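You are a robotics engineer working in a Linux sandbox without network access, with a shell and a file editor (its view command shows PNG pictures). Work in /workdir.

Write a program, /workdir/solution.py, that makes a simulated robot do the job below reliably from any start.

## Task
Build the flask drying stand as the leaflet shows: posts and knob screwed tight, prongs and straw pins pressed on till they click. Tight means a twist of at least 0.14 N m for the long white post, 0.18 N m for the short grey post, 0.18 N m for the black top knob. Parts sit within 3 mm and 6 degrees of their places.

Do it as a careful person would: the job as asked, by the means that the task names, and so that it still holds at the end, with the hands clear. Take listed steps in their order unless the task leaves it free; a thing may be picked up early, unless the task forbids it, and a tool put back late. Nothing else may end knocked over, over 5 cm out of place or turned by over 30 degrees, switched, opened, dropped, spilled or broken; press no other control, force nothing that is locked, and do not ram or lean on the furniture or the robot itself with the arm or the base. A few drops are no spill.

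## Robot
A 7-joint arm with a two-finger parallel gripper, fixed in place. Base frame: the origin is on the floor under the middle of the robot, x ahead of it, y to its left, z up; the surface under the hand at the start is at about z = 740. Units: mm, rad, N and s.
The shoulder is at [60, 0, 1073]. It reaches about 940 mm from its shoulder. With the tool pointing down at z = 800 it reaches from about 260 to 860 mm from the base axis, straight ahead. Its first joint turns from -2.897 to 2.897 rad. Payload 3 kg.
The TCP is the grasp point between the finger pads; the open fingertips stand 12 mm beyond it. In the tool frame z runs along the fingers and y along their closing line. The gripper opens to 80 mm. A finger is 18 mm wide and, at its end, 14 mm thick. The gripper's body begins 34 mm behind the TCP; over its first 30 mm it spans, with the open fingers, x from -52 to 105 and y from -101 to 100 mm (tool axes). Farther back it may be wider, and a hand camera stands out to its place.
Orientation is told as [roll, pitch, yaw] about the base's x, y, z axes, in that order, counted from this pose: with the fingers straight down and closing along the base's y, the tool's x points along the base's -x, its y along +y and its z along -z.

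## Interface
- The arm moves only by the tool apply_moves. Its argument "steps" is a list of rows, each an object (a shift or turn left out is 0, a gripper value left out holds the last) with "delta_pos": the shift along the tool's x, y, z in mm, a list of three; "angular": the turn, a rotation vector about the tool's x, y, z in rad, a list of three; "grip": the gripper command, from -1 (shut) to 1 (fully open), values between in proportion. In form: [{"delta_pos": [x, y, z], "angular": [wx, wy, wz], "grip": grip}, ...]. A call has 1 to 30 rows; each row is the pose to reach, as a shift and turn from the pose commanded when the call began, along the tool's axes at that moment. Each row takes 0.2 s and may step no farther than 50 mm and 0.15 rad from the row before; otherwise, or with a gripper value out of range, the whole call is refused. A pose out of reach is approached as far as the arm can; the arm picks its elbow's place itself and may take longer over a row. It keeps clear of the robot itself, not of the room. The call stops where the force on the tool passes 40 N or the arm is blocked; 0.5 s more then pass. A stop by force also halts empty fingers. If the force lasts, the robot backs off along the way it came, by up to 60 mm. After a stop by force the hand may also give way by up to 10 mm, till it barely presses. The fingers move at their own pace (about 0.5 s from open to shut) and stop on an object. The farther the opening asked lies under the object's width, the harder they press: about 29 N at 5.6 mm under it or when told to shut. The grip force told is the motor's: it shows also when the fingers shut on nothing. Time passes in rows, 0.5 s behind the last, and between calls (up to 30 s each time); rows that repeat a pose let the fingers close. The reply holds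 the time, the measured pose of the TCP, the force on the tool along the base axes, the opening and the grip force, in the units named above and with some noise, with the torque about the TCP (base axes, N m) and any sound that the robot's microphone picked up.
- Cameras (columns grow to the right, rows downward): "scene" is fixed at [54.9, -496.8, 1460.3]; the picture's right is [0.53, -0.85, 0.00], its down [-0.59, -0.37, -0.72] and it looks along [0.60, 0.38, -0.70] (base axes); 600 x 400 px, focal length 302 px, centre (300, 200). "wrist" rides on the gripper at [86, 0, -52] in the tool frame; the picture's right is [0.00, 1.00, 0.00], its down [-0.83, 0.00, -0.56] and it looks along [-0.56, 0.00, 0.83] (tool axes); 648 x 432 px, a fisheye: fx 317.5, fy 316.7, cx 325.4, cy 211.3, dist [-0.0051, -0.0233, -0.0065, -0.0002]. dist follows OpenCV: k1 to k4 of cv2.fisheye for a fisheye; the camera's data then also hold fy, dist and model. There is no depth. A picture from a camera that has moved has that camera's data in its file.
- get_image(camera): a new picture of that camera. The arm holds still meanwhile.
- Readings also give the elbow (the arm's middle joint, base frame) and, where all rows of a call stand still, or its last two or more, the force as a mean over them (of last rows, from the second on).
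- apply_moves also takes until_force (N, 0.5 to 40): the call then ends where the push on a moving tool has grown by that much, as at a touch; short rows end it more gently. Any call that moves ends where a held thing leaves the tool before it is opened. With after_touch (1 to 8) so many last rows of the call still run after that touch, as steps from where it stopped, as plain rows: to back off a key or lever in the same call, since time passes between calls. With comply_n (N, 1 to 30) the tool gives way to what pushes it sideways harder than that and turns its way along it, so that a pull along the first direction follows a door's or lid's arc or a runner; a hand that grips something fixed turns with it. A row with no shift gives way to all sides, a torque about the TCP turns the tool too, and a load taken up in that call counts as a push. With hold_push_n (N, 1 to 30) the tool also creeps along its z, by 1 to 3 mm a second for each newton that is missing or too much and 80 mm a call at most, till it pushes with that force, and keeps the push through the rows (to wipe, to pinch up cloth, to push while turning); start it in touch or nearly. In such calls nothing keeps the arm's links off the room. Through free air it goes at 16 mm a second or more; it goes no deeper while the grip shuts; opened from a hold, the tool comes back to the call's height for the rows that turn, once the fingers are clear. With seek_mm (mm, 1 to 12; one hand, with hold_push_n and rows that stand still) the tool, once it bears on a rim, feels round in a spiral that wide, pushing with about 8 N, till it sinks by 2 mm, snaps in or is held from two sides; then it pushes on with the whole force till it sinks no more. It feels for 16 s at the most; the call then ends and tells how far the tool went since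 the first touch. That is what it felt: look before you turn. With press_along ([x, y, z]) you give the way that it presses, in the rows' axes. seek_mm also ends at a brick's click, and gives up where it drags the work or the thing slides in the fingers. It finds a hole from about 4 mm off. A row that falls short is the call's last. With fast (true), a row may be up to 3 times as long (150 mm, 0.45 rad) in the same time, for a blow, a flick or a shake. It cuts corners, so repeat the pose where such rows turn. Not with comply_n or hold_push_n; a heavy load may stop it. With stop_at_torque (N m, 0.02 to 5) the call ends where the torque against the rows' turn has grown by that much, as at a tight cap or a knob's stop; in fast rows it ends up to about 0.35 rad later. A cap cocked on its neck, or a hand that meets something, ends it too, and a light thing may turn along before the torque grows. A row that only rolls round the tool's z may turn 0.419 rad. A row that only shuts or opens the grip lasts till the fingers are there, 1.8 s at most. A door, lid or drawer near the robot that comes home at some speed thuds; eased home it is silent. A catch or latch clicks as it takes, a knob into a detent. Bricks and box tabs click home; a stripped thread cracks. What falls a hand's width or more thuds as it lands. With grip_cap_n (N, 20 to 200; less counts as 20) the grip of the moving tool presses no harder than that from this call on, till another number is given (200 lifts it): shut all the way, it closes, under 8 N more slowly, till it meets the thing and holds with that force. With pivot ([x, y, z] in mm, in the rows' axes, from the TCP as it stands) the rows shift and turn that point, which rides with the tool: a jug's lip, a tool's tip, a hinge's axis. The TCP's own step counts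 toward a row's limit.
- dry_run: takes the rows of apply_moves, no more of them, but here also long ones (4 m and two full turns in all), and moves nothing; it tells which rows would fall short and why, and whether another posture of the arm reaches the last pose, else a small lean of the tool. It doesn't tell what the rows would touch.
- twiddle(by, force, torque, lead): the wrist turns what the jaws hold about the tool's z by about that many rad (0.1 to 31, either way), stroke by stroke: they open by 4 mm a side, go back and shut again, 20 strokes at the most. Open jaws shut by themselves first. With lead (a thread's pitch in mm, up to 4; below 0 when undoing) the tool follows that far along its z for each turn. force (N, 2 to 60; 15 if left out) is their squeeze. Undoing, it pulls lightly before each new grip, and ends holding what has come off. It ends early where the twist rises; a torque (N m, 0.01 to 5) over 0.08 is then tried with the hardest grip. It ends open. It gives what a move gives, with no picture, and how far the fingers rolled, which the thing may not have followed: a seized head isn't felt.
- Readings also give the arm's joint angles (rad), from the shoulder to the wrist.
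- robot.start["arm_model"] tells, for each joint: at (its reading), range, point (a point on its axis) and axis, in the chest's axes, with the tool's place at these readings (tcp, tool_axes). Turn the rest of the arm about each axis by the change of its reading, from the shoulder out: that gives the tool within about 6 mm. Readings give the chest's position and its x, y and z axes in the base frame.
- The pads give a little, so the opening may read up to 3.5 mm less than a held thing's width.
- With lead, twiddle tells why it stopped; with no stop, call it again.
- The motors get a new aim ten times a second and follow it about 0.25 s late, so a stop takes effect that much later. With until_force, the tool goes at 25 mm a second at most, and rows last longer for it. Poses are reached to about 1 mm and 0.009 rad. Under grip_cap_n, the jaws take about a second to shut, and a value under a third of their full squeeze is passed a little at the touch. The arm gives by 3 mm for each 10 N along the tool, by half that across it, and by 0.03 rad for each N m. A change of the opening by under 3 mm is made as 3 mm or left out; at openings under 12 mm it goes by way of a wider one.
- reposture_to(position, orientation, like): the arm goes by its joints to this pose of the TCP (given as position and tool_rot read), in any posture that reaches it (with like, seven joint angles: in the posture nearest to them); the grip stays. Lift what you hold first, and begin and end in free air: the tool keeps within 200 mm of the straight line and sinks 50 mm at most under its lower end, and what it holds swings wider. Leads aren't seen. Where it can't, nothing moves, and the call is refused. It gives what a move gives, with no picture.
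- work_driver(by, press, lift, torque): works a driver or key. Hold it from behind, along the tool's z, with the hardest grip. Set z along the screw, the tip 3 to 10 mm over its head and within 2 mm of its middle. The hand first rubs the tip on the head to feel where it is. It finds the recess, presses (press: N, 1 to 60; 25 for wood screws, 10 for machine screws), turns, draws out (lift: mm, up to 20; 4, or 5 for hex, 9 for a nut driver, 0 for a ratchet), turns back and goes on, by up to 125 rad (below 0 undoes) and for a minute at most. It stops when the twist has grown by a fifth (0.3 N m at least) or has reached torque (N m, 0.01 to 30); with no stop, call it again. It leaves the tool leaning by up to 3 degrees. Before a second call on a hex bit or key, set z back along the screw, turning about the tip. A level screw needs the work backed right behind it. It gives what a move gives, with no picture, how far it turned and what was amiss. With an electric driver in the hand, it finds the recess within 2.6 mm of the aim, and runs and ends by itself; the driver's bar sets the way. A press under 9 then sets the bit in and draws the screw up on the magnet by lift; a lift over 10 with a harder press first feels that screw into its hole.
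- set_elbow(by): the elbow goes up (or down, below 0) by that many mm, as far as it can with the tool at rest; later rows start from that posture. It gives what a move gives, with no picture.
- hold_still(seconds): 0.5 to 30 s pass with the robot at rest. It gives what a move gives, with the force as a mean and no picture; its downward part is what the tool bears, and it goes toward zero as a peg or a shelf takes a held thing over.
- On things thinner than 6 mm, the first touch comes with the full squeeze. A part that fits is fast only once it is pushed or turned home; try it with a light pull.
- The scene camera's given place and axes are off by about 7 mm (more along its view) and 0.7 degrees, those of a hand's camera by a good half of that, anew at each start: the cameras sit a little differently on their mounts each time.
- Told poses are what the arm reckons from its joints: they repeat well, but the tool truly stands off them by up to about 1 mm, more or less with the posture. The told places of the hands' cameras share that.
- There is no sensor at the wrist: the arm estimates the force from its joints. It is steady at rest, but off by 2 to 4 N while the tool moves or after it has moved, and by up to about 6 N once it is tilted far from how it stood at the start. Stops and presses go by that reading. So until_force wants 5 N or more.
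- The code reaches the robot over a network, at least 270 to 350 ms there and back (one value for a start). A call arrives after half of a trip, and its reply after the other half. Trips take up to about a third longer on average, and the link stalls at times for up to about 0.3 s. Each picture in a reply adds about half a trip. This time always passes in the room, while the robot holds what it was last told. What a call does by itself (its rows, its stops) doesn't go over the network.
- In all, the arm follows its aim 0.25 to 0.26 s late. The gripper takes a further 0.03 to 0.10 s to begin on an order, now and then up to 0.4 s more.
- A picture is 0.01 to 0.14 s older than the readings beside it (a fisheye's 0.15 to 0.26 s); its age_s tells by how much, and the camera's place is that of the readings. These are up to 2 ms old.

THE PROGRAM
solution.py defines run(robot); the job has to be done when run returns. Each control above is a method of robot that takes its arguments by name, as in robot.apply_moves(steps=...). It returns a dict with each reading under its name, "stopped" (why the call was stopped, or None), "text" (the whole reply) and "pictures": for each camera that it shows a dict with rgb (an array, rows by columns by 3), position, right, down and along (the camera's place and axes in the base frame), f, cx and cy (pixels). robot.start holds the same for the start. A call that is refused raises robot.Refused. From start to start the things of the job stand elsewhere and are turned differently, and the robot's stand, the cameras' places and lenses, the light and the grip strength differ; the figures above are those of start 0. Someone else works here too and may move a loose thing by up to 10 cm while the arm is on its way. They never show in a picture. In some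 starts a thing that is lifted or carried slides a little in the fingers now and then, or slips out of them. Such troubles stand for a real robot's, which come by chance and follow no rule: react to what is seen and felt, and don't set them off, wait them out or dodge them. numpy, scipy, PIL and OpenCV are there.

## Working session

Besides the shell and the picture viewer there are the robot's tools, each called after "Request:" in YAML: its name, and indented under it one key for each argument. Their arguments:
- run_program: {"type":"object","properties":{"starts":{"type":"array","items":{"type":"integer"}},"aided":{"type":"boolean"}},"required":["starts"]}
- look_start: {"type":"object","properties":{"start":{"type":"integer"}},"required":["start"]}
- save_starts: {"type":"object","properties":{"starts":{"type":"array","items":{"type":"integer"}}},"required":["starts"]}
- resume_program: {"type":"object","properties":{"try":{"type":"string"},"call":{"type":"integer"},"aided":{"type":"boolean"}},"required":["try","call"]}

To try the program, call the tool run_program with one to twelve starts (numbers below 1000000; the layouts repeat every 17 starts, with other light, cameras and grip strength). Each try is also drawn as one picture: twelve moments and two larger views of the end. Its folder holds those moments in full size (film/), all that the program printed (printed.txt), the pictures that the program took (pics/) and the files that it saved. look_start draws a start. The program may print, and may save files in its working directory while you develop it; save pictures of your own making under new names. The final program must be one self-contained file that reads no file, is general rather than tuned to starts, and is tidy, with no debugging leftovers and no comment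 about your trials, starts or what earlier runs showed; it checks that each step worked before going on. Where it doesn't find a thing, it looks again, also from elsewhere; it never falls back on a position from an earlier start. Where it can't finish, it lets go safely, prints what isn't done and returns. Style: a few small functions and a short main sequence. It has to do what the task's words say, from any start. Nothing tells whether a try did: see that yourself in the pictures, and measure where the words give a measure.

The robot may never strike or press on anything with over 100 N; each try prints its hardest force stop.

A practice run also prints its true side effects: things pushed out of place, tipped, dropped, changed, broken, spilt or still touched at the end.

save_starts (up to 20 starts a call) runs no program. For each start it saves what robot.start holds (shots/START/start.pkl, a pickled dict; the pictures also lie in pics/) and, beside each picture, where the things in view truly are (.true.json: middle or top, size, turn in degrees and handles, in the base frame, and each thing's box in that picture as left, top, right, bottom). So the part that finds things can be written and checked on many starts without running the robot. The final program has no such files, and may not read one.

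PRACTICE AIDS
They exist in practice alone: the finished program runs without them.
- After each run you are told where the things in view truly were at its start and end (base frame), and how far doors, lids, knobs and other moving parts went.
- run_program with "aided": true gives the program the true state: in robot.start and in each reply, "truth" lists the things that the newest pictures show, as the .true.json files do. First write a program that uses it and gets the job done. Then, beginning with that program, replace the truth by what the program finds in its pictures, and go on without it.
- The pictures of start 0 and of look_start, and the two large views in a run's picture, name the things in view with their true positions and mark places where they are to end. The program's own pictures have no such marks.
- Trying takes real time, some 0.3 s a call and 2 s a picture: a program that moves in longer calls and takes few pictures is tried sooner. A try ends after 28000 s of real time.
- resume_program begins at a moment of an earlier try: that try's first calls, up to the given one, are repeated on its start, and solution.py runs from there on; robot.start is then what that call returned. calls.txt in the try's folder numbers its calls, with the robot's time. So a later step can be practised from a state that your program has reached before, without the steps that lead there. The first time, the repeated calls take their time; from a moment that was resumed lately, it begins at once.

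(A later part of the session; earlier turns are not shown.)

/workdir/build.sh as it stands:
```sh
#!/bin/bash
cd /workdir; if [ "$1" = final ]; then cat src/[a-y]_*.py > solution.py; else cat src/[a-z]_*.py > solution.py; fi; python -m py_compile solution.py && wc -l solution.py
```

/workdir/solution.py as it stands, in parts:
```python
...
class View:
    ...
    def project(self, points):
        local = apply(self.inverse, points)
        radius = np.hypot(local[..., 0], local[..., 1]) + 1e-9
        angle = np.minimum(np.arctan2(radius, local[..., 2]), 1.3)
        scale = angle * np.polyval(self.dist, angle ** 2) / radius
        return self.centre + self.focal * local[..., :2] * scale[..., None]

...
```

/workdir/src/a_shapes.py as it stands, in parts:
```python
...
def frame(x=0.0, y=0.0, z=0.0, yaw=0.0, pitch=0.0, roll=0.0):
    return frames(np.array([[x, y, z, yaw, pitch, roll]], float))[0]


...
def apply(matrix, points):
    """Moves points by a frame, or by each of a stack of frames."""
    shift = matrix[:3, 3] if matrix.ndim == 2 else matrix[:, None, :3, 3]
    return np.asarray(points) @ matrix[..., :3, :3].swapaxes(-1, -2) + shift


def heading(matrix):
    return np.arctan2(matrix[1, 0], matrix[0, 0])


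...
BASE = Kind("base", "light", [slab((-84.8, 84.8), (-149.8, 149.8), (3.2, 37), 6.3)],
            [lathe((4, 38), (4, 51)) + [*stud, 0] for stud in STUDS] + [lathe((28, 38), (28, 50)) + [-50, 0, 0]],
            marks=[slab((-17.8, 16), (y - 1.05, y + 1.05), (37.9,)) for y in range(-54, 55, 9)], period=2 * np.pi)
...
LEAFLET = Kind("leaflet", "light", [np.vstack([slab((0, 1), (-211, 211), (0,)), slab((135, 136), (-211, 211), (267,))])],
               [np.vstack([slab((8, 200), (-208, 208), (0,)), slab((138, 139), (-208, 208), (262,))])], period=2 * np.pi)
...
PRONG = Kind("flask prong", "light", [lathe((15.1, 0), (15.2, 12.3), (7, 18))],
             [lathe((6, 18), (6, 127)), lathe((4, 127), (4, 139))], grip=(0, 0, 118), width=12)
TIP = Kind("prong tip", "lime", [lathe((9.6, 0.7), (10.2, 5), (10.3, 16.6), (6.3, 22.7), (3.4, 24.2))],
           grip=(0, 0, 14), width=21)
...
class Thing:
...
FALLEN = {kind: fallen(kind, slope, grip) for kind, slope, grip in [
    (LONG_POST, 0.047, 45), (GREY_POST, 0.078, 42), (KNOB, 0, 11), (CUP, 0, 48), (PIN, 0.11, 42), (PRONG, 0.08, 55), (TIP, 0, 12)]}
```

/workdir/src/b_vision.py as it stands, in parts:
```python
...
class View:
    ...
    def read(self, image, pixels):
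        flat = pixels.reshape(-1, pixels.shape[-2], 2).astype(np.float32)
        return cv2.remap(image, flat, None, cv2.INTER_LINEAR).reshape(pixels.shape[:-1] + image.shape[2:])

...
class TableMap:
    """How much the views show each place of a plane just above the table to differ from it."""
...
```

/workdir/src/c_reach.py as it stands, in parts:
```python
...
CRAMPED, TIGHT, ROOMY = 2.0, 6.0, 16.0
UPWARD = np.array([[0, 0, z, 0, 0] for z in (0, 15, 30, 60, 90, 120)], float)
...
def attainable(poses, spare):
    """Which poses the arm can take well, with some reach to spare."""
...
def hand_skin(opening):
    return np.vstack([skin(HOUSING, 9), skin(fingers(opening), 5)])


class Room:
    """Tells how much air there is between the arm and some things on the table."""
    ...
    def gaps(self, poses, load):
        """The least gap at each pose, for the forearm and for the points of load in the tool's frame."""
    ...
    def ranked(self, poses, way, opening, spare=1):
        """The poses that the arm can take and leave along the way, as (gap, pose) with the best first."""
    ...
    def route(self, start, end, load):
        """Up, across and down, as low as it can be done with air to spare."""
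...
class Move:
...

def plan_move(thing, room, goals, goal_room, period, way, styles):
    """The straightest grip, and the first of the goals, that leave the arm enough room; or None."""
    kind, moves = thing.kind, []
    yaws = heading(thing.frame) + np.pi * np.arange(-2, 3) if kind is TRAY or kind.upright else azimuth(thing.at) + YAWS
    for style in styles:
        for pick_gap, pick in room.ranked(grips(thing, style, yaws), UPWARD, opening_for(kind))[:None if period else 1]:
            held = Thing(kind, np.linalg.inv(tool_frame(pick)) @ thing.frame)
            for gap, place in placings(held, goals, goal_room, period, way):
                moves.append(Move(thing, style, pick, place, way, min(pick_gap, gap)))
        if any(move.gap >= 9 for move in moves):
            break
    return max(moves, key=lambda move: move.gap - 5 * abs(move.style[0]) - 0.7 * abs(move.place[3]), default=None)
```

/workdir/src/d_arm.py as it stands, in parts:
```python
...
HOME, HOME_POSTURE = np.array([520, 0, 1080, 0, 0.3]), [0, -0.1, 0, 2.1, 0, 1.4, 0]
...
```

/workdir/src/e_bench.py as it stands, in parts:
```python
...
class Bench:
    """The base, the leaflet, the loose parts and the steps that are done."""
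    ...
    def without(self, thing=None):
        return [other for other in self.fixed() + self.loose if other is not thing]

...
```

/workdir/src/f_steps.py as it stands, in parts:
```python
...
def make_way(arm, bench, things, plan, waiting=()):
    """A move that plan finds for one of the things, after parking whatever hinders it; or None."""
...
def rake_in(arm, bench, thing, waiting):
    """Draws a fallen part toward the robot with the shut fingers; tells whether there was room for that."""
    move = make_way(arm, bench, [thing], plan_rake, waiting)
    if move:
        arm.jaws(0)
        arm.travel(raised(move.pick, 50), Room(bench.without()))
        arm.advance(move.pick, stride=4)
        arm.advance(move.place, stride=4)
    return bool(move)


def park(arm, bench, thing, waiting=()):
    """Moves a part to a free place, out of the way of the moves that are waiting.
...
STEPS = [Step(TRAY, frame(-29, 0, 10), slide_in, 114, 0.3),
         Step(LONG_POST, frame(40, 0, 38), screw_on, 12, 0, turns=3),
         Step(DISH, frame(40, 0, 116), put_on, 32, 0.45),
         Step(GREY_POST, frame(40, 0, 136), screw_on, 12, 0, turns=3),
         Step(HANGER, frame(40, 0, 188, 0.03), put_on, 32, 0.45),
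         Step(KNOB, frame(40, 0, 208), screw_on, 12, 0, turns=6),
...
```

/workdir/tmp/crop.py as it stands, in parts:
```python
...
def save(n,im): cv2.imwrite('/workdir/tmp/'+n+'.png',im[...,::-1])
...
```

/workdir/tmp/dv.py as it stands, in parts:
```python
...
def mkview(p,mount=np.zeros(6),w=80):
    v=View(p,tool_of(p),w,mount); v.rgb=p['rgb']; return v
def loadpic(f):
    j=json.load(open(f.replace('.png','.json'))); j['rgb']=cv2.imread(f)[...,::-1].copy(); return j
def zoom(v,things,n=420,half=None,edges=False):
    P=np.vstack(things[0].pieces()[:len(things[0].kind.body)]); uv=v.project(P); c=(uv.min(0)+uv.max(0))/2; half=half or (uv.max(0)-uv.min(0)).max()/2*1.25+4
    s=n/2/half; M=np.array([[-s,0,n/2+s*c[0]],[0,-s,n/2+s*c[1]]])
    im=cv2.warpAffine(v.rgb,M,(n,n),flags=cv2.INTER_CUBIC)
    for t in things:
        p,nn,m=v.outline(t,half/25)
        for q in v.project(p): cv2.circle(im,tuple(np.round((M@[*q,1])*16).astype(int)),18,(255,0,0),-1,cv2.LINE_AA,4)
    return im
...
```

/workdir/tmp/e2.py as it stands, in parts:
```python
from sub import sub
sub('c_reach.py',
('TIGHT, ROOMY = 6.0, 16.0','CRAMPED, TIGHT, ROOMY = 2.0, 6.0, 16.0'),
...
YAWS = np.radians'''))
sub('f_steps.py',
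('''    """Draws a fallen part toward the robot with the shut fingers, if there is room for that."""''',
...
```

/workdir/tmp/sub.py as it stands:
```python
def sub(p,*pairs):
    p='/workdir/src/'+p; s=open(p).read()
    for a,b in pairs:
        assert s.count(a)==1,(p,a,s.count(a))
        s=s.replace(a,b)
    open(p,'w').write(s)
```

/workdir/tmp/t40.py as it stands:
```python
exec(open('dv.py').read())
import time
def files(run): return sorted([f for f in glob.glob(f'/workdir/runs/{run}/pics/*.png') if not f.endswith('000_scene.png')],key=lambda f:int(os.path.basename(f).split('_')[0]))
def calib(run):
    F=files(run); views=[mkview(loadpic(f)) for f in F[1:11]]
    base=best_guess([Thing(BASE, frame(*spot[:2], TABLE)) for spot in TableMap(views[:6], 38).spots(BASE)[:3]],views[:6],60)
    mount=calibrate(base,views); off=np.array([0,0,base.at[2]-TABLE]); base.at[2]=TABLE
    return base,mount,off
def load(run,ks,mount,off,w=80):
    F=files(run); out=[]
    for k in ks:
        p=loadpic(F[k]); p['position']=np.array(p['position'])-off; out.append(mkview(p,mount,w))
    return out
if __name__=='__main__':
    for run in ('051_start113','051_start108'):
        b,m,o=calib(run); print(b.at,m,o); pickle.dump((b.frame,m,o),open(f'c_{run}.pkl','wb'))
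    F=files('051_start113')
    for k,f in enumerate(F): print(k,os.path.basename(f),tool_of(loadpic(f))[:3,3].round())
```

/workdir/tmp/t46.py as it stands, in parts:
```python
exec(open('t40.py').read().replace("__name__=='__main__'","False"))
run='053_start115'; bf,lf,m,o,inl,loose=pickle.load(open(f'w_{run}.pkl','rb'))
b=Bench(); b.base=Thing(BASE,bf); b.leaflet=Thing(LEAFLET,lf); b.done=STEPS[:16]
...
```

View /workdir/tmp/a.png

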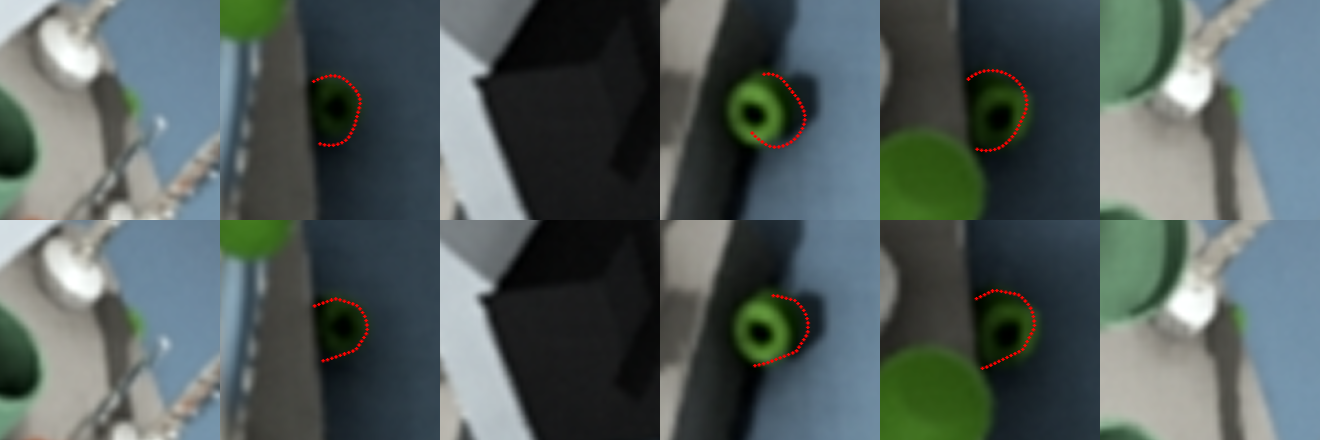

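```bash
cd /workdir/tmp; cat > e3.py <<'E'
from sub import sub
sub('c_reach.py',
('''def plan_move(thing, room''','''def plan_sweep(thing, room, base):
    """The same along the side of the base, for a part that rests close to it, with the hand leaning away; or None."""
    u, v, _ = apply(np.linalg.inv(base.frame) @ thing.frame, thing.kind.skin).T
    if not 150 < abs(v.mean()) < 185:
        return None
    side = np.sign(v.mean())
    start = np.r_[apply(base.frame, (u.max() + 24, side * max(abs(v.mean()), 166), 18)), heading(base.frame), 0]
    starts = start + [(0, 0, 0, way * np.pi / 2, way * side * pitch) for way, pitch in product((-1, 1), (0.16, 0.3, 0.45))]
    stroke = np.outer(np.linspace(0, -180, 7), np.r_[base.frame[:2, 0], 0, 0, 0])
    for gap, pose in room.ranked(starts, np.vstack([UPWARD, stroke]), 0):
        return Move(thing, (pose[4], 0), pose, pose + stroke[-1], np.vstack([UPWARD, -stroke]), gap)


def plan_move(thing, room'''))
sub('f_steps.py',
('''    move = make_way(arm, bench, [thing], plan_rake, waiting)
''','''    move = make_way(arm, bench, [thing], plan_rake, waiting)
    move = move or plan_sweep(thing, Room(bench.without(thing), CRAMPED), bench.base)
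'''))
E
python e3.py; cat > t47.py <<'E'
exec(open('t40.py').read().replace("__name__=='__main__'","False"))
run='053_start115'; bf,lf,m,o,inl,loose=pickle.load(open(f'w_{run}.pkl','rb'))
b=Bench(); b.base=Thing(BASE,bf); b.leaflet=Thing(LEAFLET,lf); b.done=STEPS[:16]
class T: xs,ys,inland=TableMap.xs,TableMap.ys,inl
b.table=T
class A:
    def jaws(s,o): print('  jaws',o)
    def travel(s,p,room): print('  travel',p,'route',room.route(HOME,p,hand_skin(4))[0][2])
    def advance(s,p,**k): print('  advance',p,k)
for x,y,h,k in ((773,-84,1.18,TIP),(773,-82,0,TIP),(700,243,0,TIP),(770,243,0,TIP),(720,246,0,PRONG),(844,254,1.96,PRONG),(788,-561,0,TIP)):
    t=Thing(FALLEN[k],frame(x,y,740,h)); b.loose=[t]; print(x,y,k.name); t0=time.time()
    try: park(A(),b,t)
    except (Trouble,AttributeError) as e: print('  ',e,round(time.time()-t0,1))
E
timeout 120 python t47.py
```

```text
773 -84 prong tip
  jaws 0
  travel [810.86 -85.61 808.     1.57  -0.45] route 1080.0
  advance [810.86 -85.61 758.     1.57  -0.45] {'stride': 4}
  advance [630.86 -85.63 758.     1.57  -0.45] {'stride': 4}
   the prong tip cannot be picked up where it was found 1.1
773 -82 prong tip
  jaws 0
  travel [810.14 -85.61 808.     1.57  -0.45] route 1080.0
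  advance [810.14 -85.61 758.     1.57  -0.45] {'stride': 4}
  advance [630.14 -85.63 758.     1.57  -0.45] {'stride': 4}
   the prong tip cannot be picked up where it was found 1.4
700 243 prong tip
   the prong tip cannot be picked up where it was found 1.8
770 243 prong tip
   the prong tip cannot be picked up where it was found 1.4
720 246 flask prong
   the flask prong cannot be picked up where it was found 2.0
844 254 flask prong
   the flask prong cannot be picked up where it was found 0.3
788 -561 prong tip
   the prong tip cannot be picked up where it was found 0.2
```

```bash
cd /workdir/tmp; cat > e4.py <<'E'
from sub import sub
sub('c_reach.py',
('''max(abs(v.mean()), 166), 18)), heading(base.frame), 0]
    starts = start + [(0, 0, 0, way * np.pi / 2, way * side * pitch) for way, pitch in product((-1, 1), (0.16, 0.3, 0.45))]
''','''max(abs(v.mean()), 168), 18)), heading(base.frame), 0]
    hands = product((-1, 1), (1.3, np.pi / 2, 1.85, 2.1), (0.3, 0.45, 0.52, 0.6))
    starts = start + [(0, 0, 0, way * turn, way * side * pitch) for way, turn, pitch in hands]
'''))
E
python e4.py; timeout 120 python t47.py | grep -v jaws; cat > t48.py <<'E'
exec(open('t47.py').read().split('for x,y')[0])
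t=Thing(FALLEN[TIP],frame(770,243,740,0)); b.loose=[t]; room=Room(b.without(t),CRAMPED)
for yaw in (-1.3,-1.1,1.0,1.3,1.57,1.85,2.1,2.4):
  for p in (0.3,0.45,0.6,0.78):
    pose=np.array([[806,248,758,yaw,p*np.sign(yaw)]]); st=np.outer(np.linspace(0,-180,7),[1,0,0,0,0])
    print(yaw,p,attainable(pose+st,1)*1,room.gaps(pose+st,hand_skin(0)).round())
E
python t48.py
```

```text
773 -84 prong tip
  travel [810.87 -87.61 808.     1.57  -0.45] route 1080.0
  advance [810.87 -87.61 758.     1.57  -0.45] {'stride': 4}
  advance [630.87 -87.63 758.     1.57  -0.45] {'stride': 4}
   the prong tip cannot be picked up where it was found 1.5
773 -82 prong tip
  travel [810.14 -87.61 808.     1.57  -0.45] route 1080.0
  advance [810.14 -87.61 758.     1.57  -0.45] {'stride': 4}
  advance [630.14 -87.63 758.     1.57  -0.45] {'stride': 4}
   the prong tip cannot be picked up where it was found 1.8
700 243 prong tip
   the prong tip cannot be picked up where it was found 2.2
770 243 prong tip
   the prong tip cannot be picked up where it was found 1.6
720 246 flask prong
   the flask prong cannot be picked up where it was found 2.2
844 254 flask prong
   the flask prong cannot be picked up where it was found 0.3
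788 -561 prong tip
   the prong tip cannot be picked up where it was found 0.2
-1.3 0.3 [1 0 0 0 0 0 0] [ 1.  3.  1.  1.  3.  3. 10.]
-1.3 0.45 [0 0 0 0 0 0 0] [3. 3. 4. 4. 3. 3. 9.]
-1.3 0.6 [0 0 0 0 0 0 0] [2. 2. 3. 2. 2. 2. 8.]
-1.3 0.78 [0 0 0 0 0 0 0] [0. 0. 0. 0. 0. 0. 0.]
-1.1 0.3 [1 1 1 1 1 1 1] [ 2. -5. -3.  1.  1.  2. 12.]
-1.1 0.45 [1 1 1 1 1 1 1] [ 2.  2.  1.  2.  2.  3. 11.]
-1.1 0.6 [0 0 0 0 0 0 0] [ 2.  2.  2.  2.  2.  2. 10.]
-1.1 0.78 [0 0 0 0 0 0 0] [0. 0. 0. 0. 0. 0. 0.]
1.0 0.3 [0 0 1 1 1 1 1] [-1.  0.  1.  0.  0.  1.  1.]
1.0 0.45 [0 0 0 1 1 1 1] [1. 1. 1. 1. 1. 1. 1.]
1.0 0.6 [0 0 0 0 1 1 1] [2. 1. 2. 2. 1. 1. 1.]
1.0 0.78 [0 0 0 0 0 1 1] [2. 2. 2. 1. 1. 2. 1.]
1.3 0.3 [0 1 1 1 1 1 1] [1. 1. 2. 1. 1. 3. 3.]
1.3 0.45 [0 0 1 1 1 1 1] [1. 1. 3. 1. 2. 4. 6.]
1.3 0.6 [0 0 0 1 1 1 1] [1. 1. 1. 1. 1. 3. 6.]
1.3 0.78 [0 0 0 0 1 1 1] [2. 1. 2. 2. 2. 2. 6.]
1.57 0.3 [0 1 1 1 1 1 1] [2. 0. 1. 6. 0. 1. 7.]
1.57 0.45 [0 1 1 1 1 1 1] [5. 1. 1. 5. 2. 1. 7.]
1.57 0.6 [0 0 1 1 1 1 1] [4. 1. 0. 4. 1. 0. 5.]
1.57 0.78 [0 0 0 0 0 0 0] [3. 3. 3. 3. 3. 3. 5.]
1.85 0.3 [1 1 1 1 1 1 1] [2. 1. 1. 3. 1. 2. 9.]
1.85 0.45 [0 1 1 1 1 1 1] [3. 1. 1. 4. 1. 1. 9.]
1.85 0.6 [0 0 0 0 0 0 0] [2. 1. 1. 2. 1. 1. 8.]
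1.85 0.78 [0 0 0 0 0 0 0] [1. 2. 3. 2. 2. 2. 8.]
2.1 0.3 [1 1 1 1 1 1 1] [ 1. -8. -5.  1.  1.  1.  1.]
2.1 0.45 [1 1 1 1 1 1 1] [2. 1. 1. 1. 1. 1. 1.]
2.1 0.6 [0 0 0 0 0 0 0] [ 0.  1.  1.  1.  2.  1. 10.]
2.1 0.78 [0 0 0 0 0 0 0] [ 2.  2.  2.  1.  1.  2. 10.]
2.4 0.3 [1 1 1 1 1 1 1] [-17. -20. -10.   1.   1.   1.   1.]
2.4 0.45 [1 1 1 1 1 1 1] [-18. -14.   1.   1.   1.   1.   1.]
2.4 0.6 [0 0 0 0 0 0 0] [-12.  -2.   1.   1.   1.   0.  10.]
2.4 0.78 [0 0 0 0 0 0 0] [ 1.  1.  0.  1.  1.  2. 10.]
```

```bash
cd /workdir/tmp; cat > e5.py <<'E'
from sub import sub
sub('c_reach.py',
('max(abs(v.mean()), 168)','max(abs(v.mean()), 169.5)'),
('(1.3, np.pi / 2, 1.85, 2.1), (0.3, 0.45, 0.52, 0.6)','(1.1, 1.2, np.pi / 2), (0.3, 0.45, 0.52)'))
E
python e5.py; timeout 120 python t47.py | grep -v jaws; cd ..; ./build.sh final; diff tmp/final_053.py solution.py; python -c "import solution; print('ok')"
```

```text
773 -84 prong tip
  travel [810.87 -89.11 808.     1.57  -0.45] route 1080.0
  advance [810.87 -89.11 758.     1.57  -0.45] {'stride': 4}
  advance [630.87 -89.13 758.     1.57  -0.45] {'stride': 4}
   the prong tip cannot be picked up where it was found 1.5
773 -82 prong tip
  travel [810.14 -89.11 808.     1.57  -0.45] route 1080.0
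  advance [810.14 -89.11 758.     1.57  -0.45] {'stride': 4}
  advance [630.14 -89.13 758.     1.57  -0.45] {'stride': 4}
   the prong tip cannot be picked up where it was found 1.8
700 243 prong tip
  travel [737.14 249.88 808.    -1.2   -0.52] route 1080.0
  advance [737.14 249.88 758.    -1.2   -0.52] {'stride': 4}
  advance [557.14 249.86 758.    -1.2   -0.52] {'stride': 4}
   the prong tip cannot be picked up where it was found 1.5
770 243 prong tip
  travel [807.14 249.89 808.    -1.2   -0.52] route 1080.0
  advance [807.14 249.89 758.    -1.2   -0.52] {'stride': 4}
  advance [627.14 249.87 758.    -1.2   -0.52] {'stride': 4}
   the prong tip cannot be picked up where it was found 1.0
720 246 flask prong
  travel [755.43 249.89 808.    -1.2   -0.45] route 1080.0
  advance [755.43 249.89 758.    -1.2   -0.45] {'stride': 4}
  advance [575.43 249.87 758.    -1.2   -0.45] {'stride': 4}
   the flask prong cannot be picked up where it was found 1.5
844 254 flask prong
   the flask prong cannot be picked up where it was found 0.2
788 -561 prong tip
   the prong tip cannot be picked up where it was found 0.2
1397 solution.py
543c543
< TIGHT, ROOMY = 6.0, 16.0
---
> CRAMPED, TIGHT, ROOMY = 2.0, 6.0, 16.0
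604c604,605
<     def __init__(self, things):
---
>     def __init__(self, things, least=TIGHT):
>         self.least = least
634c635
<         return [(gaps[k], poses[k]) for k in order if gaps[k] >= TIGHT]
---
>         return [(gaps[k], poses[k]) for k in order if gaps[k] >= self.least]
649a651
> EDGE_STYLES = [(sign * pitch, sign * 6) for pitch in (0, 0.16, 0.3, 0.45, 0.6) for sign in (1, -1)]
735a738,751
> def plan_sweep(thing, room, base):
>     """The same along the side of the base, for a part that rests close to it, with the hand leaning away; or None."""
>     u, v, _ = apply(np.linalg.inv(base.frame) @ thing.frame, thing.kind.skin).T
>     if not 150 < abs(v.mean()) < 185:
>         return None
>     side = np.sign(v.mean())
>     start = np.r_[apply(base.frame, (u.max() + 24, side * max(abs(v.mean()), 169.5), 18)), heading(base.frame), 0]
>     hands = product((-1, 1), (1.1, 1.2, np.pi / 2), (0.3, 0.45, 0.52))
>     starts = start + [(0, 0, 0, way * turn, way * side * pitch) for way, turn, pitch in hands]
>     stroke = np.outer(np.linspace(0, -180, 7), np.r_[base.frame[:2, 0], 0, 0, 0])
>     for gap, pose in room.ranked(starts, np.vstack([UPWARD, stroke]), 0):
>         return Move(thing, (pose[4], 0), pose, pose + stroke[-1], np.vstack([UPWARD, -stroke]), gap)
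> 
> 
1092c1108
<     """Draws a fallen part toward the robot with the shut fingers, if there is room for that."""
---
>     """Draws a fallen part toward the robot with the shut fingers; tells whether there was room for that."""
1093a1110
>     move = move or plan_sweep(thing, Room(bench.without(thing), CRAMPED), bench.base)
1098a1116
>     return bool(move)
1102,1103c1120,1124
<     """Moves a part to a free place, out of the way of the moves that are waiting."""
<     def plan(part, room):
---
>     """Moves a part to a free place, out of the way of the moves that are waiting.
> 
>     One that is hard to get at is raked in or, failing that, taken by the edge of the pads with little air to spare.
>     """
>     def plan(part, room, styles=STYLES):
1106c1127
<         return plan_move(part, room, places, Room(bench.without(part)), period, UPWARD, STYLES)
---
>         return plan_move(part, room, places, Room(bench.without(part)), period, UPWARD, styles)
1108a1130,1131
>     if not move and not (thing.kind.upright and rake_in(arm, bench, thing, waiting)):
>         move = plan(thing, Room(bench.without(thing), CRAMPED), STYLES + EDGE_STYLES)
1110,1111d1132
<         if thing.kind.upright:
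<             rake_in(arm, bench, thing, waiting)
ok
```

```bash
cd /workdir; grep -c "cannot be picked" runs/04[239]_*/printed.txt runs/05[13]_*/printed.txt | grep -v ':0'; md5sum solution.py; cp solution.py tmp/final_054.py
```

```text
runs/042_start69/printed.txt:4
runs/051_start112/printed.txt:8
runs/053_start115/printed.txt:12
runs/053_start121/printed.txt:8
5cbcbbc44ca4d3b7cd3d8dece1564c82  solution.py
```

Request:
run_program:
  starts: [124,125,126,127,128,129,130,131,132,133]

```text
start 124: the program ran to its end; ended at 1421 s after 754 calls; force stops 0; side effects: none; picture: runs/054_start124/film.png
truly, at the start (base frame, mm): white drip tray middle [432.0, 73.0, 750.0], turned 102.0 degrees; green prong tip middle [660.0, 100.0, 752.0], turned 4.0 degrees; green prong tip middle [578.0, -39.0, 752.0], turned -6.0 degrees; green prong tip middle [623.0, -614.0, 752.0], turned 10.0 degrees; green prong tip middle [419.0, -359.0, 752.0], turned 168.0 degrees; brush cup middle [520.0, 272.0, 776.0], turned 27.0 degrees; green lid dish middle [524.0, -283.0, 750.0], turned -83.0 degrees; seal hanger middle [836.0, -423.0, 750.0], turned 95.0 degrees; flask prong middle [563.0, 24.0, 809.0], turned 164.0 degrees; flask prong middle [581.0, 93.0, 809.0], turned 97.0 degrees; flask prong middle [847.0, -178.0, 809.0], turned 57.0 degrees; flask prong middle [599.0, -451.0, 809.0], turned -45.0 degrees; straw pin middle [779.0, 71.0, 790.0], turned -56.0 degrees; straw pin middle [686.0, 202.0, 790.0], turned -58.0 degrees; long white post middle [764.0, -520.0, 795.0], turned -114.0 degrees; short grey post middle [592.0, -147.0, 782.0], turned 164.0 degrees
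truly, at the end (base frame, mm): white drip tray middle [684.0, -121.0, 758.0], turned -90.0 degrees; green prong tip middle [770.0, -233.0, 918.0], turned 8.0 degrees; green prong tip middle [771.0, -9.0, 918.0], turned 60.0 degrees; green prong tip middle [681.0, -9.0, 918.0], turned -57.0 degrees; green prong tip middle [680.0, -233.0, 918.0], turned -167.0 degrees; brush cup middle [675.0, -121.0, 814.0], turned -15.0 degrees; green lid dish middle [765.0, -121.0, 866.0], turned -84.0 degrees; seal hanger middle [754.0, -121.0, 938.0], turned -91.0 degrees; flask prong middle [771.0, -9.0, 848.0], turned -138.0 degrees; flask prong middle [681.0, -8.0, 848.0], turned 25.0 degrees; flask prong middle [770.0, -233.0, 848.0], turned -80.0 degrees; flask prong middle [680.0, -232.0, 848.0], turned 14.0 degrees; straw pin middle [667.0, -176.0, 828.0], turned -18.0 degrees; straw pin middle [668.0, -64.0, 828.0], turned -99.0 degrees; long white post middle [765.0, -121.0, 833.0], turned 72.0 degrees; short grey post middle [765.0, -121.0, 918.0], turned 141.0 degrees
Setback: the flask prong slipped out of the fingers.
Setback: the lid dish slipped out of the fingers.
The stand is built.

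start 125: the program ran to its end; ended at 1221 s after 675 calls; force stops 0; side effects: none; picture: runs/054_start125/film.png
truly, at the start (base frame, mm): white drip tray middle [557.0, 88.0, 750.0], turned 35.0 degrees; green prong tip middle [534.0, 332.0, 752.0], turned -91.0 degrees; green prong tip middle [550.0, 272.0, 752.0], turned 81.0 degrees; green prong tip middle [640.0, -69.0, 752.0], turned -140.0 degrees; green prong tip middle [533.0, -36.0, 752.0], turned 135.0 degrees; brush cup middle [654.0, 229.0, 776.0], turned -136.0 degrees; green lid dish middle [619.0, -240.0, 750.0], turned -93.0 degrees; seal hanger middle [468.0, -155.0, 750.0], turned 84.0 degrees; flask prong middle [635.0, 405.0, 809.0], turned 126.0 degrees; flask prong middle [916.0, 269.0, 809.0], turned 95.0 degrees; flask prong middle [608.0, -138.0, 809.0], turned 13.0 degrees; flask prong middle [835.0, -373.0, 809.0], turned -4.0 degrees; straw pin middle [846.0, 151.0, 790.0], turned -72.0 degrees; straw pin middle [851.0, 237.0, 790.0], turned -93.0 degrees; long white post middle [615.0, -420.0, 795.0], turned -40.0 degrees; short grey post middle [510.0, -372.0, 782.0], turned -150.0 degrees
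truly, at the end (base frame, mm): white drip tray middle [734.0, -69.0, 758.0], turned -90.0 degrees; green prong tip middle [730.0, 42.0, 918.0], turned -123.0 degrees; green prong tip middle [730.0, -182.0, 918.0], turned -3.0 degrees; green prong tip middle [820.0, 43.0, 918.0], turned 160.0 degrees; green prong tip middle [820.0, -182.0, 918.0], turned -144.0 degrees; brush cup middle [725.0, -70.0, 814.0], turned -164.0 degrees; green lid dish middle [815.0, -70.0, 866.0], turned -105.0 degrees; seal hanger middle [804.0, -70.0, 938.0], turned -89.0 degrees; flask prong middle [730.0, 42.0, 848.0], turned 75.0 degrees; flask prong middle [820.0, 42.0, 848.0], turned 41.0 degrees; flask prong middle [730.0, -182.0, 848.0], turned 42.0 degrees; flask prong middle [820.0, -182.0, 848.0], turned 139.0 degrees; straw pin middle [717.0, -126.0, 828.0], turned 151.0 degrees; straw pin middle [717.0, -14.0, 828.0], turned -159.0 degrees; long white post middle [815.0, -70.0, 833.0], turned -58.0 degrees; short grey post middle [815.0, -70.0, 918.0], turned -142.0 degrees
Setback: the drip tray is not where it was.
The stand is built.

start 126: the program ran to its end; ended at 1331 s after 724 calls; force stops 0; side effects: none; picture: runs/054_start126/film.png
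truly, at the start (base frame, mm): white drip tray middle [409.0, 186.0, 750.0], turned -19.0 degrees; green prong tip middle [626.0, 291.0, 752.0], turned -43.0 degrees; green prong tip middle [799.0, 182.0, 752.0], turned 20.0 degrees; green prong tip middle [480.0, -223.0, 752.0], turned -38.0 degrees; green prong tip middle [538.0, -144.0, 752.0], turned 36.0 degrees; brush cup middle [814.0, 271.0, 776.0], turned 39.0 degrees; green lid dish middle [538.0, -25.0, 750.0], turned -66.0 degrees; seal hanger middle [564.0, -376.0, 750.0], turned 162.0 degrees; flask prong middle [700.0, 241.0, 809.0], turned 111.0 degrees; flask prong middle [941.0, 190.0, 809.0], turned 103.0 degrees; flask prong middle [808.0, -438.0, 809.0], turned 22.0 degrees; flask prong middle [613.0, -511.0, 809.0], turned -173.0 degrees; straw pin middle [666.0, 125.0, 790.0], turned -111.0 degrees; straw pin middle [589.0, 94.0, 790.0], turned -97.0 degrees; long white post middle [413.0, -432.0, 795.0], turned -101.0 degrees; short grey post middle [747.0, -314.0, 782.0], turned 53.0 degrees
truly, at the end (base frame, mm): white drip tray middle [684.0, -119.0, 758.0], turned -90.0 degrees; green prong tip middle [680.0, -8.0, 918.0], turned -62.0 degrees; green prong tip middle [770.0, -7.0, 918.0], turned -32.0 degrees; green prong tip middle [680.0, -232.0, 918.0], turned 27.0 degrees; brush cup middle [676.0, -119.0, 814.0], turned 38.0 degrees; green lid dish middle [766.0, -120.0, 866.0], turned -89.0 degrees; seal hanger middle [771.0, -130.0, 938.0], turned 28.0 degrees; flask prong middle [771.0, -8.0, 848.0], turned 150.0 degrees; flask prong middle [681.0, -8.0, 848.0], turned 81.0 degrees; flask prong middle [771.0, -232.0, 848.0], turned 175.0 degrees; flask prong middle [681.0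, -232.0, 848.0], turned -112.0 degrees; straw pin middle [668.0, -64.0, 828.0], turned 179.0 degrees; straw pin middle [668.0, -176.0, 828.0], turned -62.0 degrees; long white post middle [766.0, -120.0, 833.0], turned -60.0 degrees; short grey post middle [766.0, -120.0, 918.0], turned 87.0 degrees; black top knob middle [766.0, -120.0, 959.0], turned -36.0 degrees
Setback: the drip tray slipped out of the fingers.
Setback: the lid dish is not where it was.
Setback: the prong tip slipped out of the fingers.
The stand is built.

start 127: the program ran to its end; ended at 1510 s after 567 calls; force stops 0; side effects: none; picture: runs/054_start127/film.png
truly, at the start (base frame, mm): white drip tray middle [432.0, 141.0, 750.0], turned 68.0 degrees; green prong tip middle [693.0, 272.0, 752.0], turned 66.0 degrees; green prong tip middle [593.0, 458.0, 752.0], turned -8.0 degrees; green prong tip middle [554.0, -6.0, 752.0], turned -79.0 degrees; green prong tip middle [442.0, -45.0, 752.0], turned -87.0 degrees; brush cup middle [594.0, 363.0, 776.0], turned -86.0 degrees; green lid dish middle [555.0, -145.0, 750.0], turned -90.0 degrees; seal hanger middle [812.0, -329.0, 750.0], turned 69.0 degrees; flask prong middle [916.0, 308.0, 809.0], turned 107.0 degrees; flask prong middle [844.0, 336.0, 809.0], turned 1.0 degrees; flask prong middle [747.0, -202.0, 809.0], turned -92.0 degrees; flask prong middle [467.0, -184.0, 809.0], turned -64.0 degrees; straw pin middle [591.0, 253.0, 790.0], turned -97.0 degrees; straw pin middle [622.0, 301.0, 790.0], turned -95.0 degrees; long white post middle [523.0, -320.0, 795.0], turned -111.0 degrees; short grey post middle [716.0, -409.0, 782.0], turned -30.0 degrees
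truly, at the end (base frame, mm): white drip tray middle [684.0, 81.0, 758.0], turned -90.0 degrees; green prong tip middle [693.0, 272.0, 752.0], turned 66.0 degrees; green prong tip middle [593.0, 458.0, 752.0], turned -8.0 degrees; green prong tip middle [554.0, -6.0, 752.0], turned -79.0 degrees; green prong tip middle [442.0, -45.0, 752.0], turned -87.0 degrees; brush cup middle [594.0, 363.0, 776.0], turned -86.0 degrees; green lid dish middle [765.0, 81.0, 866.0], turned -68.0 degrees; seal hanger middle [750.0, 52.0, 874.0], turned -97.0 degrees; flask prong middle [916.0, 308.0, 809.0], turned 107.0 degrees; flask prong middle [844.0, 336.0, 809.0], turned 1.0 degrees; flask prong middle [480.0, -284.0, 809.0], turned -110.0 degrees; flask prong middle [467.0, -184.0, 809.0], turned -64.0 degrees; straw pin middle [591.0, 253.0, 790.0], turned -97.0 degrees; straw pin middle [622.0, 301.0, 790.0], turned -95.0 degrees; long white post middle [765.0, 81.0, 833.0], turned -70.0 degrees; short grey post middle [765.0, 81.0, 918.0], turned -41.0 degrees
Setback: the short grey post slipped out of the fingers.
Setback: the short grey post slipped out of the fingers.
Setback: the seal hanger slipped out of the fingers.
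Setback: no seal hanger is to be seen.
Setback: no seal hanger is to be seen.
Setback: no seal hanger is to be seen.
Setback: no seal hanger is to be seen.
Setback: no seal hanger is to be seen.
Not done: seal hanger, top knob, brush cup, straw pin, straw pin, flask prong, flask prong, flask prong, flask prong, prong tip, prong tip, prong tip, prong tip.

start 128: the program ran to its end; ended at 1190 s after 678 calls; force stops 0; side effects: none; picture: runs/054_start128/film.png
truly, at the start (base frame, mm): white drip tray middle [503.0, -12.0, 750.0], turned -76.0 degrees; green prong tip middle [715.0, 209.0, 752.0], turned -42.0 degrees; green prong tip middle [863.0, 26.0, 752.0], turned 60.0 degrees; green prong tip middle [790.0, -401.0, 752.0], turned 168.0 degrees; green prong tip middle [643.0, -421.0, 752.0], turned 92.0 degrees; brush cup middle [699.0, 312.0, 776.0], turned -162.0 degrees; green lid dish middle [722.0, -563.0, 750.0], turned 37.0 degrees; seal hanger middle [462.0, -549.0, 750.0], turned 10.0 degrees; flask prong middle [431.0, 154.0, 809.0], turned -15.0 degrees; flask prong middle [841.0, 130.0, 809.0], turned -30.0 degrees; flask prong middle [711.0, -430.0, 809.0], turned 17.0 degrees; flask prong middle [475.0, -335.0, 809.0], turned 16.0 degrees; straw pin middle [761.0, 107.0, 790.0], turned -96.0 degrees; straw pin middle [714.0, 149.0, 790.0], turned -121.0 degrees; long white post middle [644.0, -305.0, 795.0], turned 5.0 degrees; short grey post middle [551.0, -240.0, 782.0], turned -133.0 degrees
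truly, at the end (base frame, mm): white drip tray middle [683.0, -119.0, 758.0], turned -90.0 degrees; green prong tip middle [680.0, -8.0, 918.0], turned -50.0 degrees; green prong tip middle [770.0, -7.0, 918.0], turned -149.0 degrees; green prong tip middle [770.0, -232.0, 918.0], turned -170.0 degrees; green prong tip middle [680.0, -232.0, 918.0], turned 109.0 degrees; brush cup middle [675.0, -119.0, 814.0], turned 61.0 degrees; green lid dish middle [765.0, -119.0, 866.0], turned 148.0 degrees; seal hanger middle [753.0, -120.0, 938.0], turned -89.0 degrees; flask prong middle [680.0, -8.0, 848.0], turned -60.0 degrees; flask prong middle [770.0, -8.0, 848.0], turned 18.0 degrees; flask prong middle [770.0, -232.0, 848.0], turned -9.0 degrees; flask prong middle [680.0, -232.0, 848.0], turned 74.0 degrees; straw pin middle [667.0, -176.0, 828.0], turned -39.0 degrees; straw pin middle [667.0, -64.0, 828.0], turned 179.0 degrees; long white post middle [765.0, -120.0, 833.0], turned 23.0 degrees; short grey post middle [765.0, -120.0, 918.0], turned -163.0 degrees
The stand is built.

start 129: the program ran to its end; ended at 1276 s after 692 calls; force stops 0; side effects: none; picture: runs/054_start129/film.png
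truly, at the start (base frame, mm): white drip tray middle [466.0, 69.0, 750.0], turned -171.0 degrees; green prong tip middle [798.0, 91.0, 752.0], turned 66.0 degrees; green prong tip middle [594.0, -208.0, 752.0], turned -169.0 degrees; green prong tip middle [562.0, -288.0, 752.0], turned -11.0 degrees; green prong tip middle [787.0, -504.0, 752.0], turned -13.0 degrees; brush cup middle [856.0, -24.0, 776.0], turned -107.0 degrees; green lid dish middle [486.0, -421.0, 750.0], turned -44.0 degrees; seal hanger middle [656.0, -520.0, 750.0], turned -6.0 degrees; flask prong middle [668.0, 123.0, 809.0], turned -156.0 degrees; flask prong middle [800.0, 217.0, 809.0], turned 147.0 degrees; flask prong middle [906.0, -275.0, 809.0], turned 65.0 degrees; flask prong middle [640.0, -618.0, 809.0], turned 114.0 degrees; straw pin middle [763.0, -1.0, 790.0], turned -73.0 degrees; straw pin middle [803.0, 46.0, 790.0], turned -92.0 degrees; long white post middle [817.0, -427.0, 795.0], turned -83.0 degrees; short grey post middle [609.0, -117.0, 782.0], turned 23.0 degrees
truly, at the end (base frame, mm): white drip tray middle [734.0, -220.0, 758.0], turned -90.0 degrees; green prong tip middle [820.0, -107.0, 918.0], turned 21.0 degrees; green prong tip middle [730.0, -331.0, 918.0], turned 127.0 degrees; green prong tip middle [820.0, -331.0, 918.0], turned 74.0 degrees; green prong tip middle [730.0, -107.0, 918.0], turned -5.0 degrees; brush cup middle [726.0, -220.0, 814.0], turned -84.0 degrees; green lid dish middle [815.0, -219.0, 866.0], turned -16.0 degrees; seal hanger middle [821.0, -230.0, 938.0], turned 31.0 degrees; flask prong middle [731.0, -331.0, 848.0], turned -153.0 degrees; flask prong middle [730.0, -107.0, 848.0], turned 112.0 degrees; flask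 prong middle [820.0, -107.0, 848.0], turned 154.0 degrees; flask prong middle [821.0, -331.0, 848.0], turned -172.0 degrees; straw pin middle [718.0, -275.0, 828.0], turned 161.0 degrees; straw pin middle [717.0, -164.0, 828.0], turned -144.0 degrees; long white post middle [815.0, -219.0, 833.0], turned 130.0 degrees; short grey post middle [815.0, -219.0, 918.0], turned -5.0 degrees
The stand is built.

start 130: the program ran to its end; ended at 1301 s after 692 calls; force stops 0; side effects: none; picture: runs/054_start130/film.png
truly, at the start (base frame, mm): white drip tray middle [479.0, 337.0, 750.0], turned 104.0 degrees; green prong tip middle [586.0, 186.0, 752.0], turned -24.0 degrees; green prong tip middle [781.0, 304.0, 752.0], turned 133.0 degrees; green prong tip middle [731.0, -414.0, 752.0], turned -158.0 degrees; green prong tip middle [846.0, -251.0, 752.0], turned -123.0 degrees; brush cup middle [526.0, 74.0, 776.0], turned -170.0 degrees; green lid dish middle [545.0, -156.0, 750.0], turned 106.0 degrees; seal hanger middle [573.0, -529.0, 750.0], turned -105.0 degrees; flask prong middle [588.0, -50.0, 809.0], turned -99.0 degrees; flask prong middle [850.0, 362.0, 809.0], turned -23.0 degrees; flask prong middle [841.0, -353.0, 809.0], turned 119.0 degrees; flask prong middle [487.0, -305.0, 809.0], turned 1.0 degrees; straw pin middle [853.0, 81.0, 790.0], turned -57.0 degrees; straw pin middle [634.0, 286.0, 790.0], turned -121.0 degrees; long white post middle [651.0, -340.0, 795.0], turned -72.0 degrees; short grey post middle [859.0, -31.0, 782.0], turned -152.0 degrees
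truly, at the end (base frame, mm): white drip tray middle [684.0, -19.0, 758.0], turned -90.0 degrees; green prong tip middle [771.0, 92.0, 918.0], turned 44.0 degrees; green prong tip middle [680.0, 92.0, 918.0], turned 118.0 degrees; green prong tip middle [770.0, -132.0, 918.0], turned 172.0 degrees; green prong tip middle [680.0, -132.0, 918.0], turned -57.0 degrees; brush cup middle [675.0, -20.0, 814.0], turned 169.0 degrees; green lid dish middle [765.0, -20.0, 866.0], turned 112.0 degrees; seal hanger middle [753.0, -20.0, 938.0], turned -90.0 degrees; flask prong middle [680.0, -132.0, 848.0], turned -106.0 degrees; flask prong middle [770.0, 92.0, 848.0], turned -140.0 degrees; flask prong middle [680.0, 92.0, 848.0], turned -59.0 degrees; flask prong middle [770.0, -132.0, 848.0], turned 107.0 degrees; straw pin middle [667.0, -76.0, 828.0], turned 100.0 degrees; straw pin middle [667.0, 36.0, 828.0], turned 167.0 degrees; long white post middle [765.0, -20.0, 833.0], turned -43.0 degrees; short grey post middle [765.0, -20.0, 918.0], turned 146.0 degrees
Setback: the top knob is not where it was.
The stand is built.

start 131: the program ran to its end; ended at 1135 s after 647 calls; force stops 0; side effects: none; picture: runs/054_start131/film.png
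truly, at the start (base frame, mm): white drip tray middle [406.0, 0.0, 750.0], turned -9.0 degrees; green prong tip middle [529.0, 244.0, 752.0], turned 124.0 degrees; green prong tip middle [576.0, 262.0, 752.0], turned -164.0 degrees; green prong tip middle [865.0, -248.0, 752.0], turned -109.0 degrees; green prong tip middle [535.0, -277.0, 752.0], turned -104.0 degrees; brush cup middle [438.0, 403.0, 776.0], turned 156.0 degrees; green lid dish middle [563.0, -148.0, 750.0], turned -105.0 degrees; seal hanger middle [380.0, -273.0, 750.0], turned -110.0 degrees; flask prong middle [592.0, 386.0, 809.0], turned -57.0 degrees; flask prong middle [849.0, 272.0, 809.0], turned 43.0 degrees; flask prong middle [785.0, -221.0, 809.0], turned 120.0 degrees; flask prong middle [749.0, -300.0, 809.0], turned -120.0 degrees; straw pin middle [636.0, 273.0, 790.0], turned -86.0 degrees; straw pin middle [697.0, 403.0, 790.0], turned -115.0 degrees; long white post middle [735.0, -154.0, 795.0], turned 52.0 degrees; short grey post middle [552.0, 101.0, 782.0], turned 8.0 degrees
truly, at the end (base frame, mm): white drip tray middle [684.0, 82.0, 758.0], turned -90.0 degrees; green prong tip middle [680.0, 193.0, 918.0], turned 115.0 degrees; green prong tip middle [770.0, 193.0, 918.0], turned -106.0 degrees; green prong tip middle [771.0, -31.0, 918.0], turned 68.0 degrees; green prong tip middle [681.0, -31.0, 918.0], turned -68.0 degrees; brush cup middle [675.0, 81.0, 814.0], turned 106.0 degrees; green lid dish middle [766.0, 81.0, 866.0], turned -92.0 degrees; seal hanger middle [754.0, 82.0, 938.0], turned -93.0 degrees; flask prong middle [681.0, 193.0, 848.0], turned -106.0 degrees; flask prong middle [771.0, 193.0, 848.0], turned -51.0 degrees; flask prong middle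 [771.0, -31.0, 848.0], turned 175.0 degrees; flask prong middle [681.0, -31.0, 848.0], turned -81.0 degrees; straw pin middle [668.0, 25.0, 828.0], turned -86.0 degrees; straw pin middle [668.0, 137.0, 828.0], turned 151.0 degrees; long white post middle [766.0, 81.0, 833.0], turned -29.0 degrees; short grey post middle [766.0, 81.0, 918.0], turned -23.0 degrees
The stand is built.

start 132: the program ran to its end; ended at 1161 s after 657 calls; force stops 0; side effects: none; picture: runs/054_start132/film.png
truly, at the start (base frame, mm): white drip tray middle [357.0, 454.0, 750.0], turned 133.0 degrees; green prong tip middle [604.0, 56.0, 752.0], turned 149.0 degrees; green prong tip middle [627.0, 336.0, 752.0], turned -63.0 degrees; green prong tip middle [747.0, -104.0, 752.0], turned -69.0 degrees; green prong tip middle [553.0, -264.0, 752.0], turned -32.0 degrees; brush cup middle [566.0, 530.0, 776.0], turned -121.0 degrees; green lid dish middle [478.0, 146.0, 750.0], turned 163.0 degrees; seal hanger middle [534.0, -376.0, 750.0], turned 10.0 degrees; flask prong middle [807.0, 368.0, 809.0], turned -168.0 degrees; flask prong middle [771.0, 287.0, 809.0], turned 45.0 degrees; flask prong middle [680.0, -171.0, 809.0], turned -80.0 degrees; flask prong middle [593.0, -82.0, 809.0], turned -99.0 degrees; straw pin middle [603.0, 230.0, 790.0], turned -94.0 degrees; straw pin middle [853.0, 297.0, 790.0], turned -86.0 degrees; long white post middle [854.0, 6.0, 795.0], turned 26.0 degrees; short grey post middle [832.0, -382.0, 782.0], turned -99.0 degrees
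truly, at the end (base frame, mm): white drip tray middle [684.0, 79.0, 758.0], turned -90.0 degrees; green prong tip middle [680.0, -32.0, 918.0], turned -81.0 degrees; green prong tip middle [770.0, 193.0, 918.0], turned -68.0 degrees; green prong tip middle [770.0, -31.0, 918.0], turned -21.0 degrees; green prong tip middle [680.0, 192.0, 918.0], turned 13.0 degrees; brush cup middle [675.0, 80.0, 814.0], turned -171.0 degrees; green lid dish middle [766.0, 80.0, 866.0], turned 151.0 degrees; seal hanger middle [772.0, 70.0, 938.0], turned 29.0 degrees; flask prong middle [770.0, 193.0, 848.0], turned 50.0 degrees; flask prong middle [680.0, 192.0, 848.0], turned 9.0 degrees; flask prong middle [771.0, -31.0, 848.0], turned 12.0 degrees; flask prong middle [681.0, -32.0, 848.0], turned -73.0 degrees; straw pin middle [668.0, 24.0, 828.0], turned -63.0 degrees; straw pin middle [667.0, 136.0, 828.0], turned -121.0 degrees; long white post middle [765.0, 81.0, 833.0], turned 32.0 degrees; short grey post middle [765.0, 81.0, 918.0], turned 166.0 degrees
The stand is built.

start 133: the program ran to its end; ended at 1199 s after 638 calls; force stops 0; side effects: none; picture: runs/054_start133/film.png
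truly, at the start (base frame, mm): white drip tray middle [485.0, 339.0, 750.0], turned 179.0 degrees; green prong tip middle [625.0, 313.0, 752.0], turned 158.0 degrees; green prong tip middle [534.0, 100.0, 752.0], turned 5.0 degrees; green prong tip middle [597.0, -390.0, 752.0], turned -71.0 degrees; green prong tip middle [506.0, -249.0, 752.0], turned 77.0 degrees; brush cup middle [773.0, 315.0, 776.0], turned 12.0 degrees; green lid dish middle [714.0, -393.0, 750.0], turned -30.0 degrees; seal hanger middle [465.0, -62.0, 750.0], turned 14.0 degrees; flask prong middle [400.0, 115.0, 809.0], turned 113.0 degrees; flask prong middle [597.0, 202.0, 809.0], turned 166.0 degrees; flask prong middle [857.0, -125.0, 809.0], turned -177.0 degrees; flask prong middle [872.0, -391.0, 809.0], turned -156.0 degrees; straw pin middle [649.0, 203.0, 790.0], turned -119.0 degrees; straw pin middle [810.0, 201.0, 790.0], turned -120.0 degrees; long white post middle [614.0, -274.0, 795.0], turned 79.0 degrees; short grey post middle [725.0, -268.0, 782.0], turned -171.0 degrees
truly, at the end (base frame, mm): white drip tray middle [684.0, -20.0, 758.0], turned -90.0 degrees; green prong tip middle [681.0, 92.0, 918.0], turned 140.0 degrees; green prong tip middle [770.0, 92.0, 918.0], turned 50.0 degrees; green prong tip middle [680.0, -132.0, 918.0], turned -48.0 degrees; green prong tip middle [770.0, -132.0, 918.0], turned 45.0 degrees; brush cup middle [675.0, -19.0, 814.0], turned 16.0 degrees; green lid dish middle [766.0, -20.0, 866.0], turned 0.0 degrees; seal hanger middle [772.0, -30.0, 938.0], turned 32.0 degrees; flask prong middle [681.0, -132.0, 848.0], turned 113.0 degrees; flask prong middle [770.0, 92.0, 848.0], turned -158.0 degrees; flask prong middle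 [771.0, -132.0, 848.0], turned -17.0 degrees; flask prong middle [680.0, 92.0, 848.0], turned -129.0 degrees; straw pin middle [668.0, -76.0, 828.0], turned 103.0 degrees; straw pin middle [668.0, 36.0, 828.0], turned 179.0 degrees; long white post middle [766.0, -20.0, 833.0], turned 103.0 degrees; short grey post middle [766.0, -20.0, 918.0], turned -174.0 degrees
The stand is built.
```

```bash
cd /workdir; md5sum solution.py runs/054_start124/solution.py; grep -n -i -E "open\(|pickle|LOG|debug|truth|trial" solution.py; cd tmp; cat > t49.py <<'E'
exec(open('t40.py').read().replace("__name__=='__main__'","False"))
rows=[]
for s in range(124,134):
    F=files(f'054_start{s}'); c={124:(725,-121),125:(775,-70),126:(726,-120),127:(725,81),128:(725,-120),129:(775,-219),130:(725,-20),131:(726,81),132:(725,81),133:(726,-20)}[s]
    v=mkview(loadpic(F[-5] if s!=127 else F[-17])); t=Thing(BASE,frame(c[0]+25,c[1],850))
    im=zoom(v,[t],330,150)*0; uv=v.project(np.array([[c[0]+15,c[1],870.]]))[0]; k=330/2/150
    im=cv2.warpAffine(v.rgb,np.array([[-k,0,165+k*uv[0]],[0,-k,165+k*uv[1]]]),(330,330),flags=cv2.INTER_CUBIC); cv2.putText(im,str(s),(5,22),0,0.7,(255,0,0),2); rows.append(im)
save('a',np.vstack([np.hstack(rows[:5]),np.hstack(rows[5:])]))
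E
timeout 60 python t49.py
```

```text
5cbcbbc44ca4d3b7cd3d8dece1564c82  solution.py
5cbcbbc44ca4d3b7cd3d8dece1564c82  runs/054_start124/solution.py
162:# Each colour against the table, as log red/green, log blue/green and log brightness.
210:        self.colour = np.log(self.light) @ OPPONENTS
```

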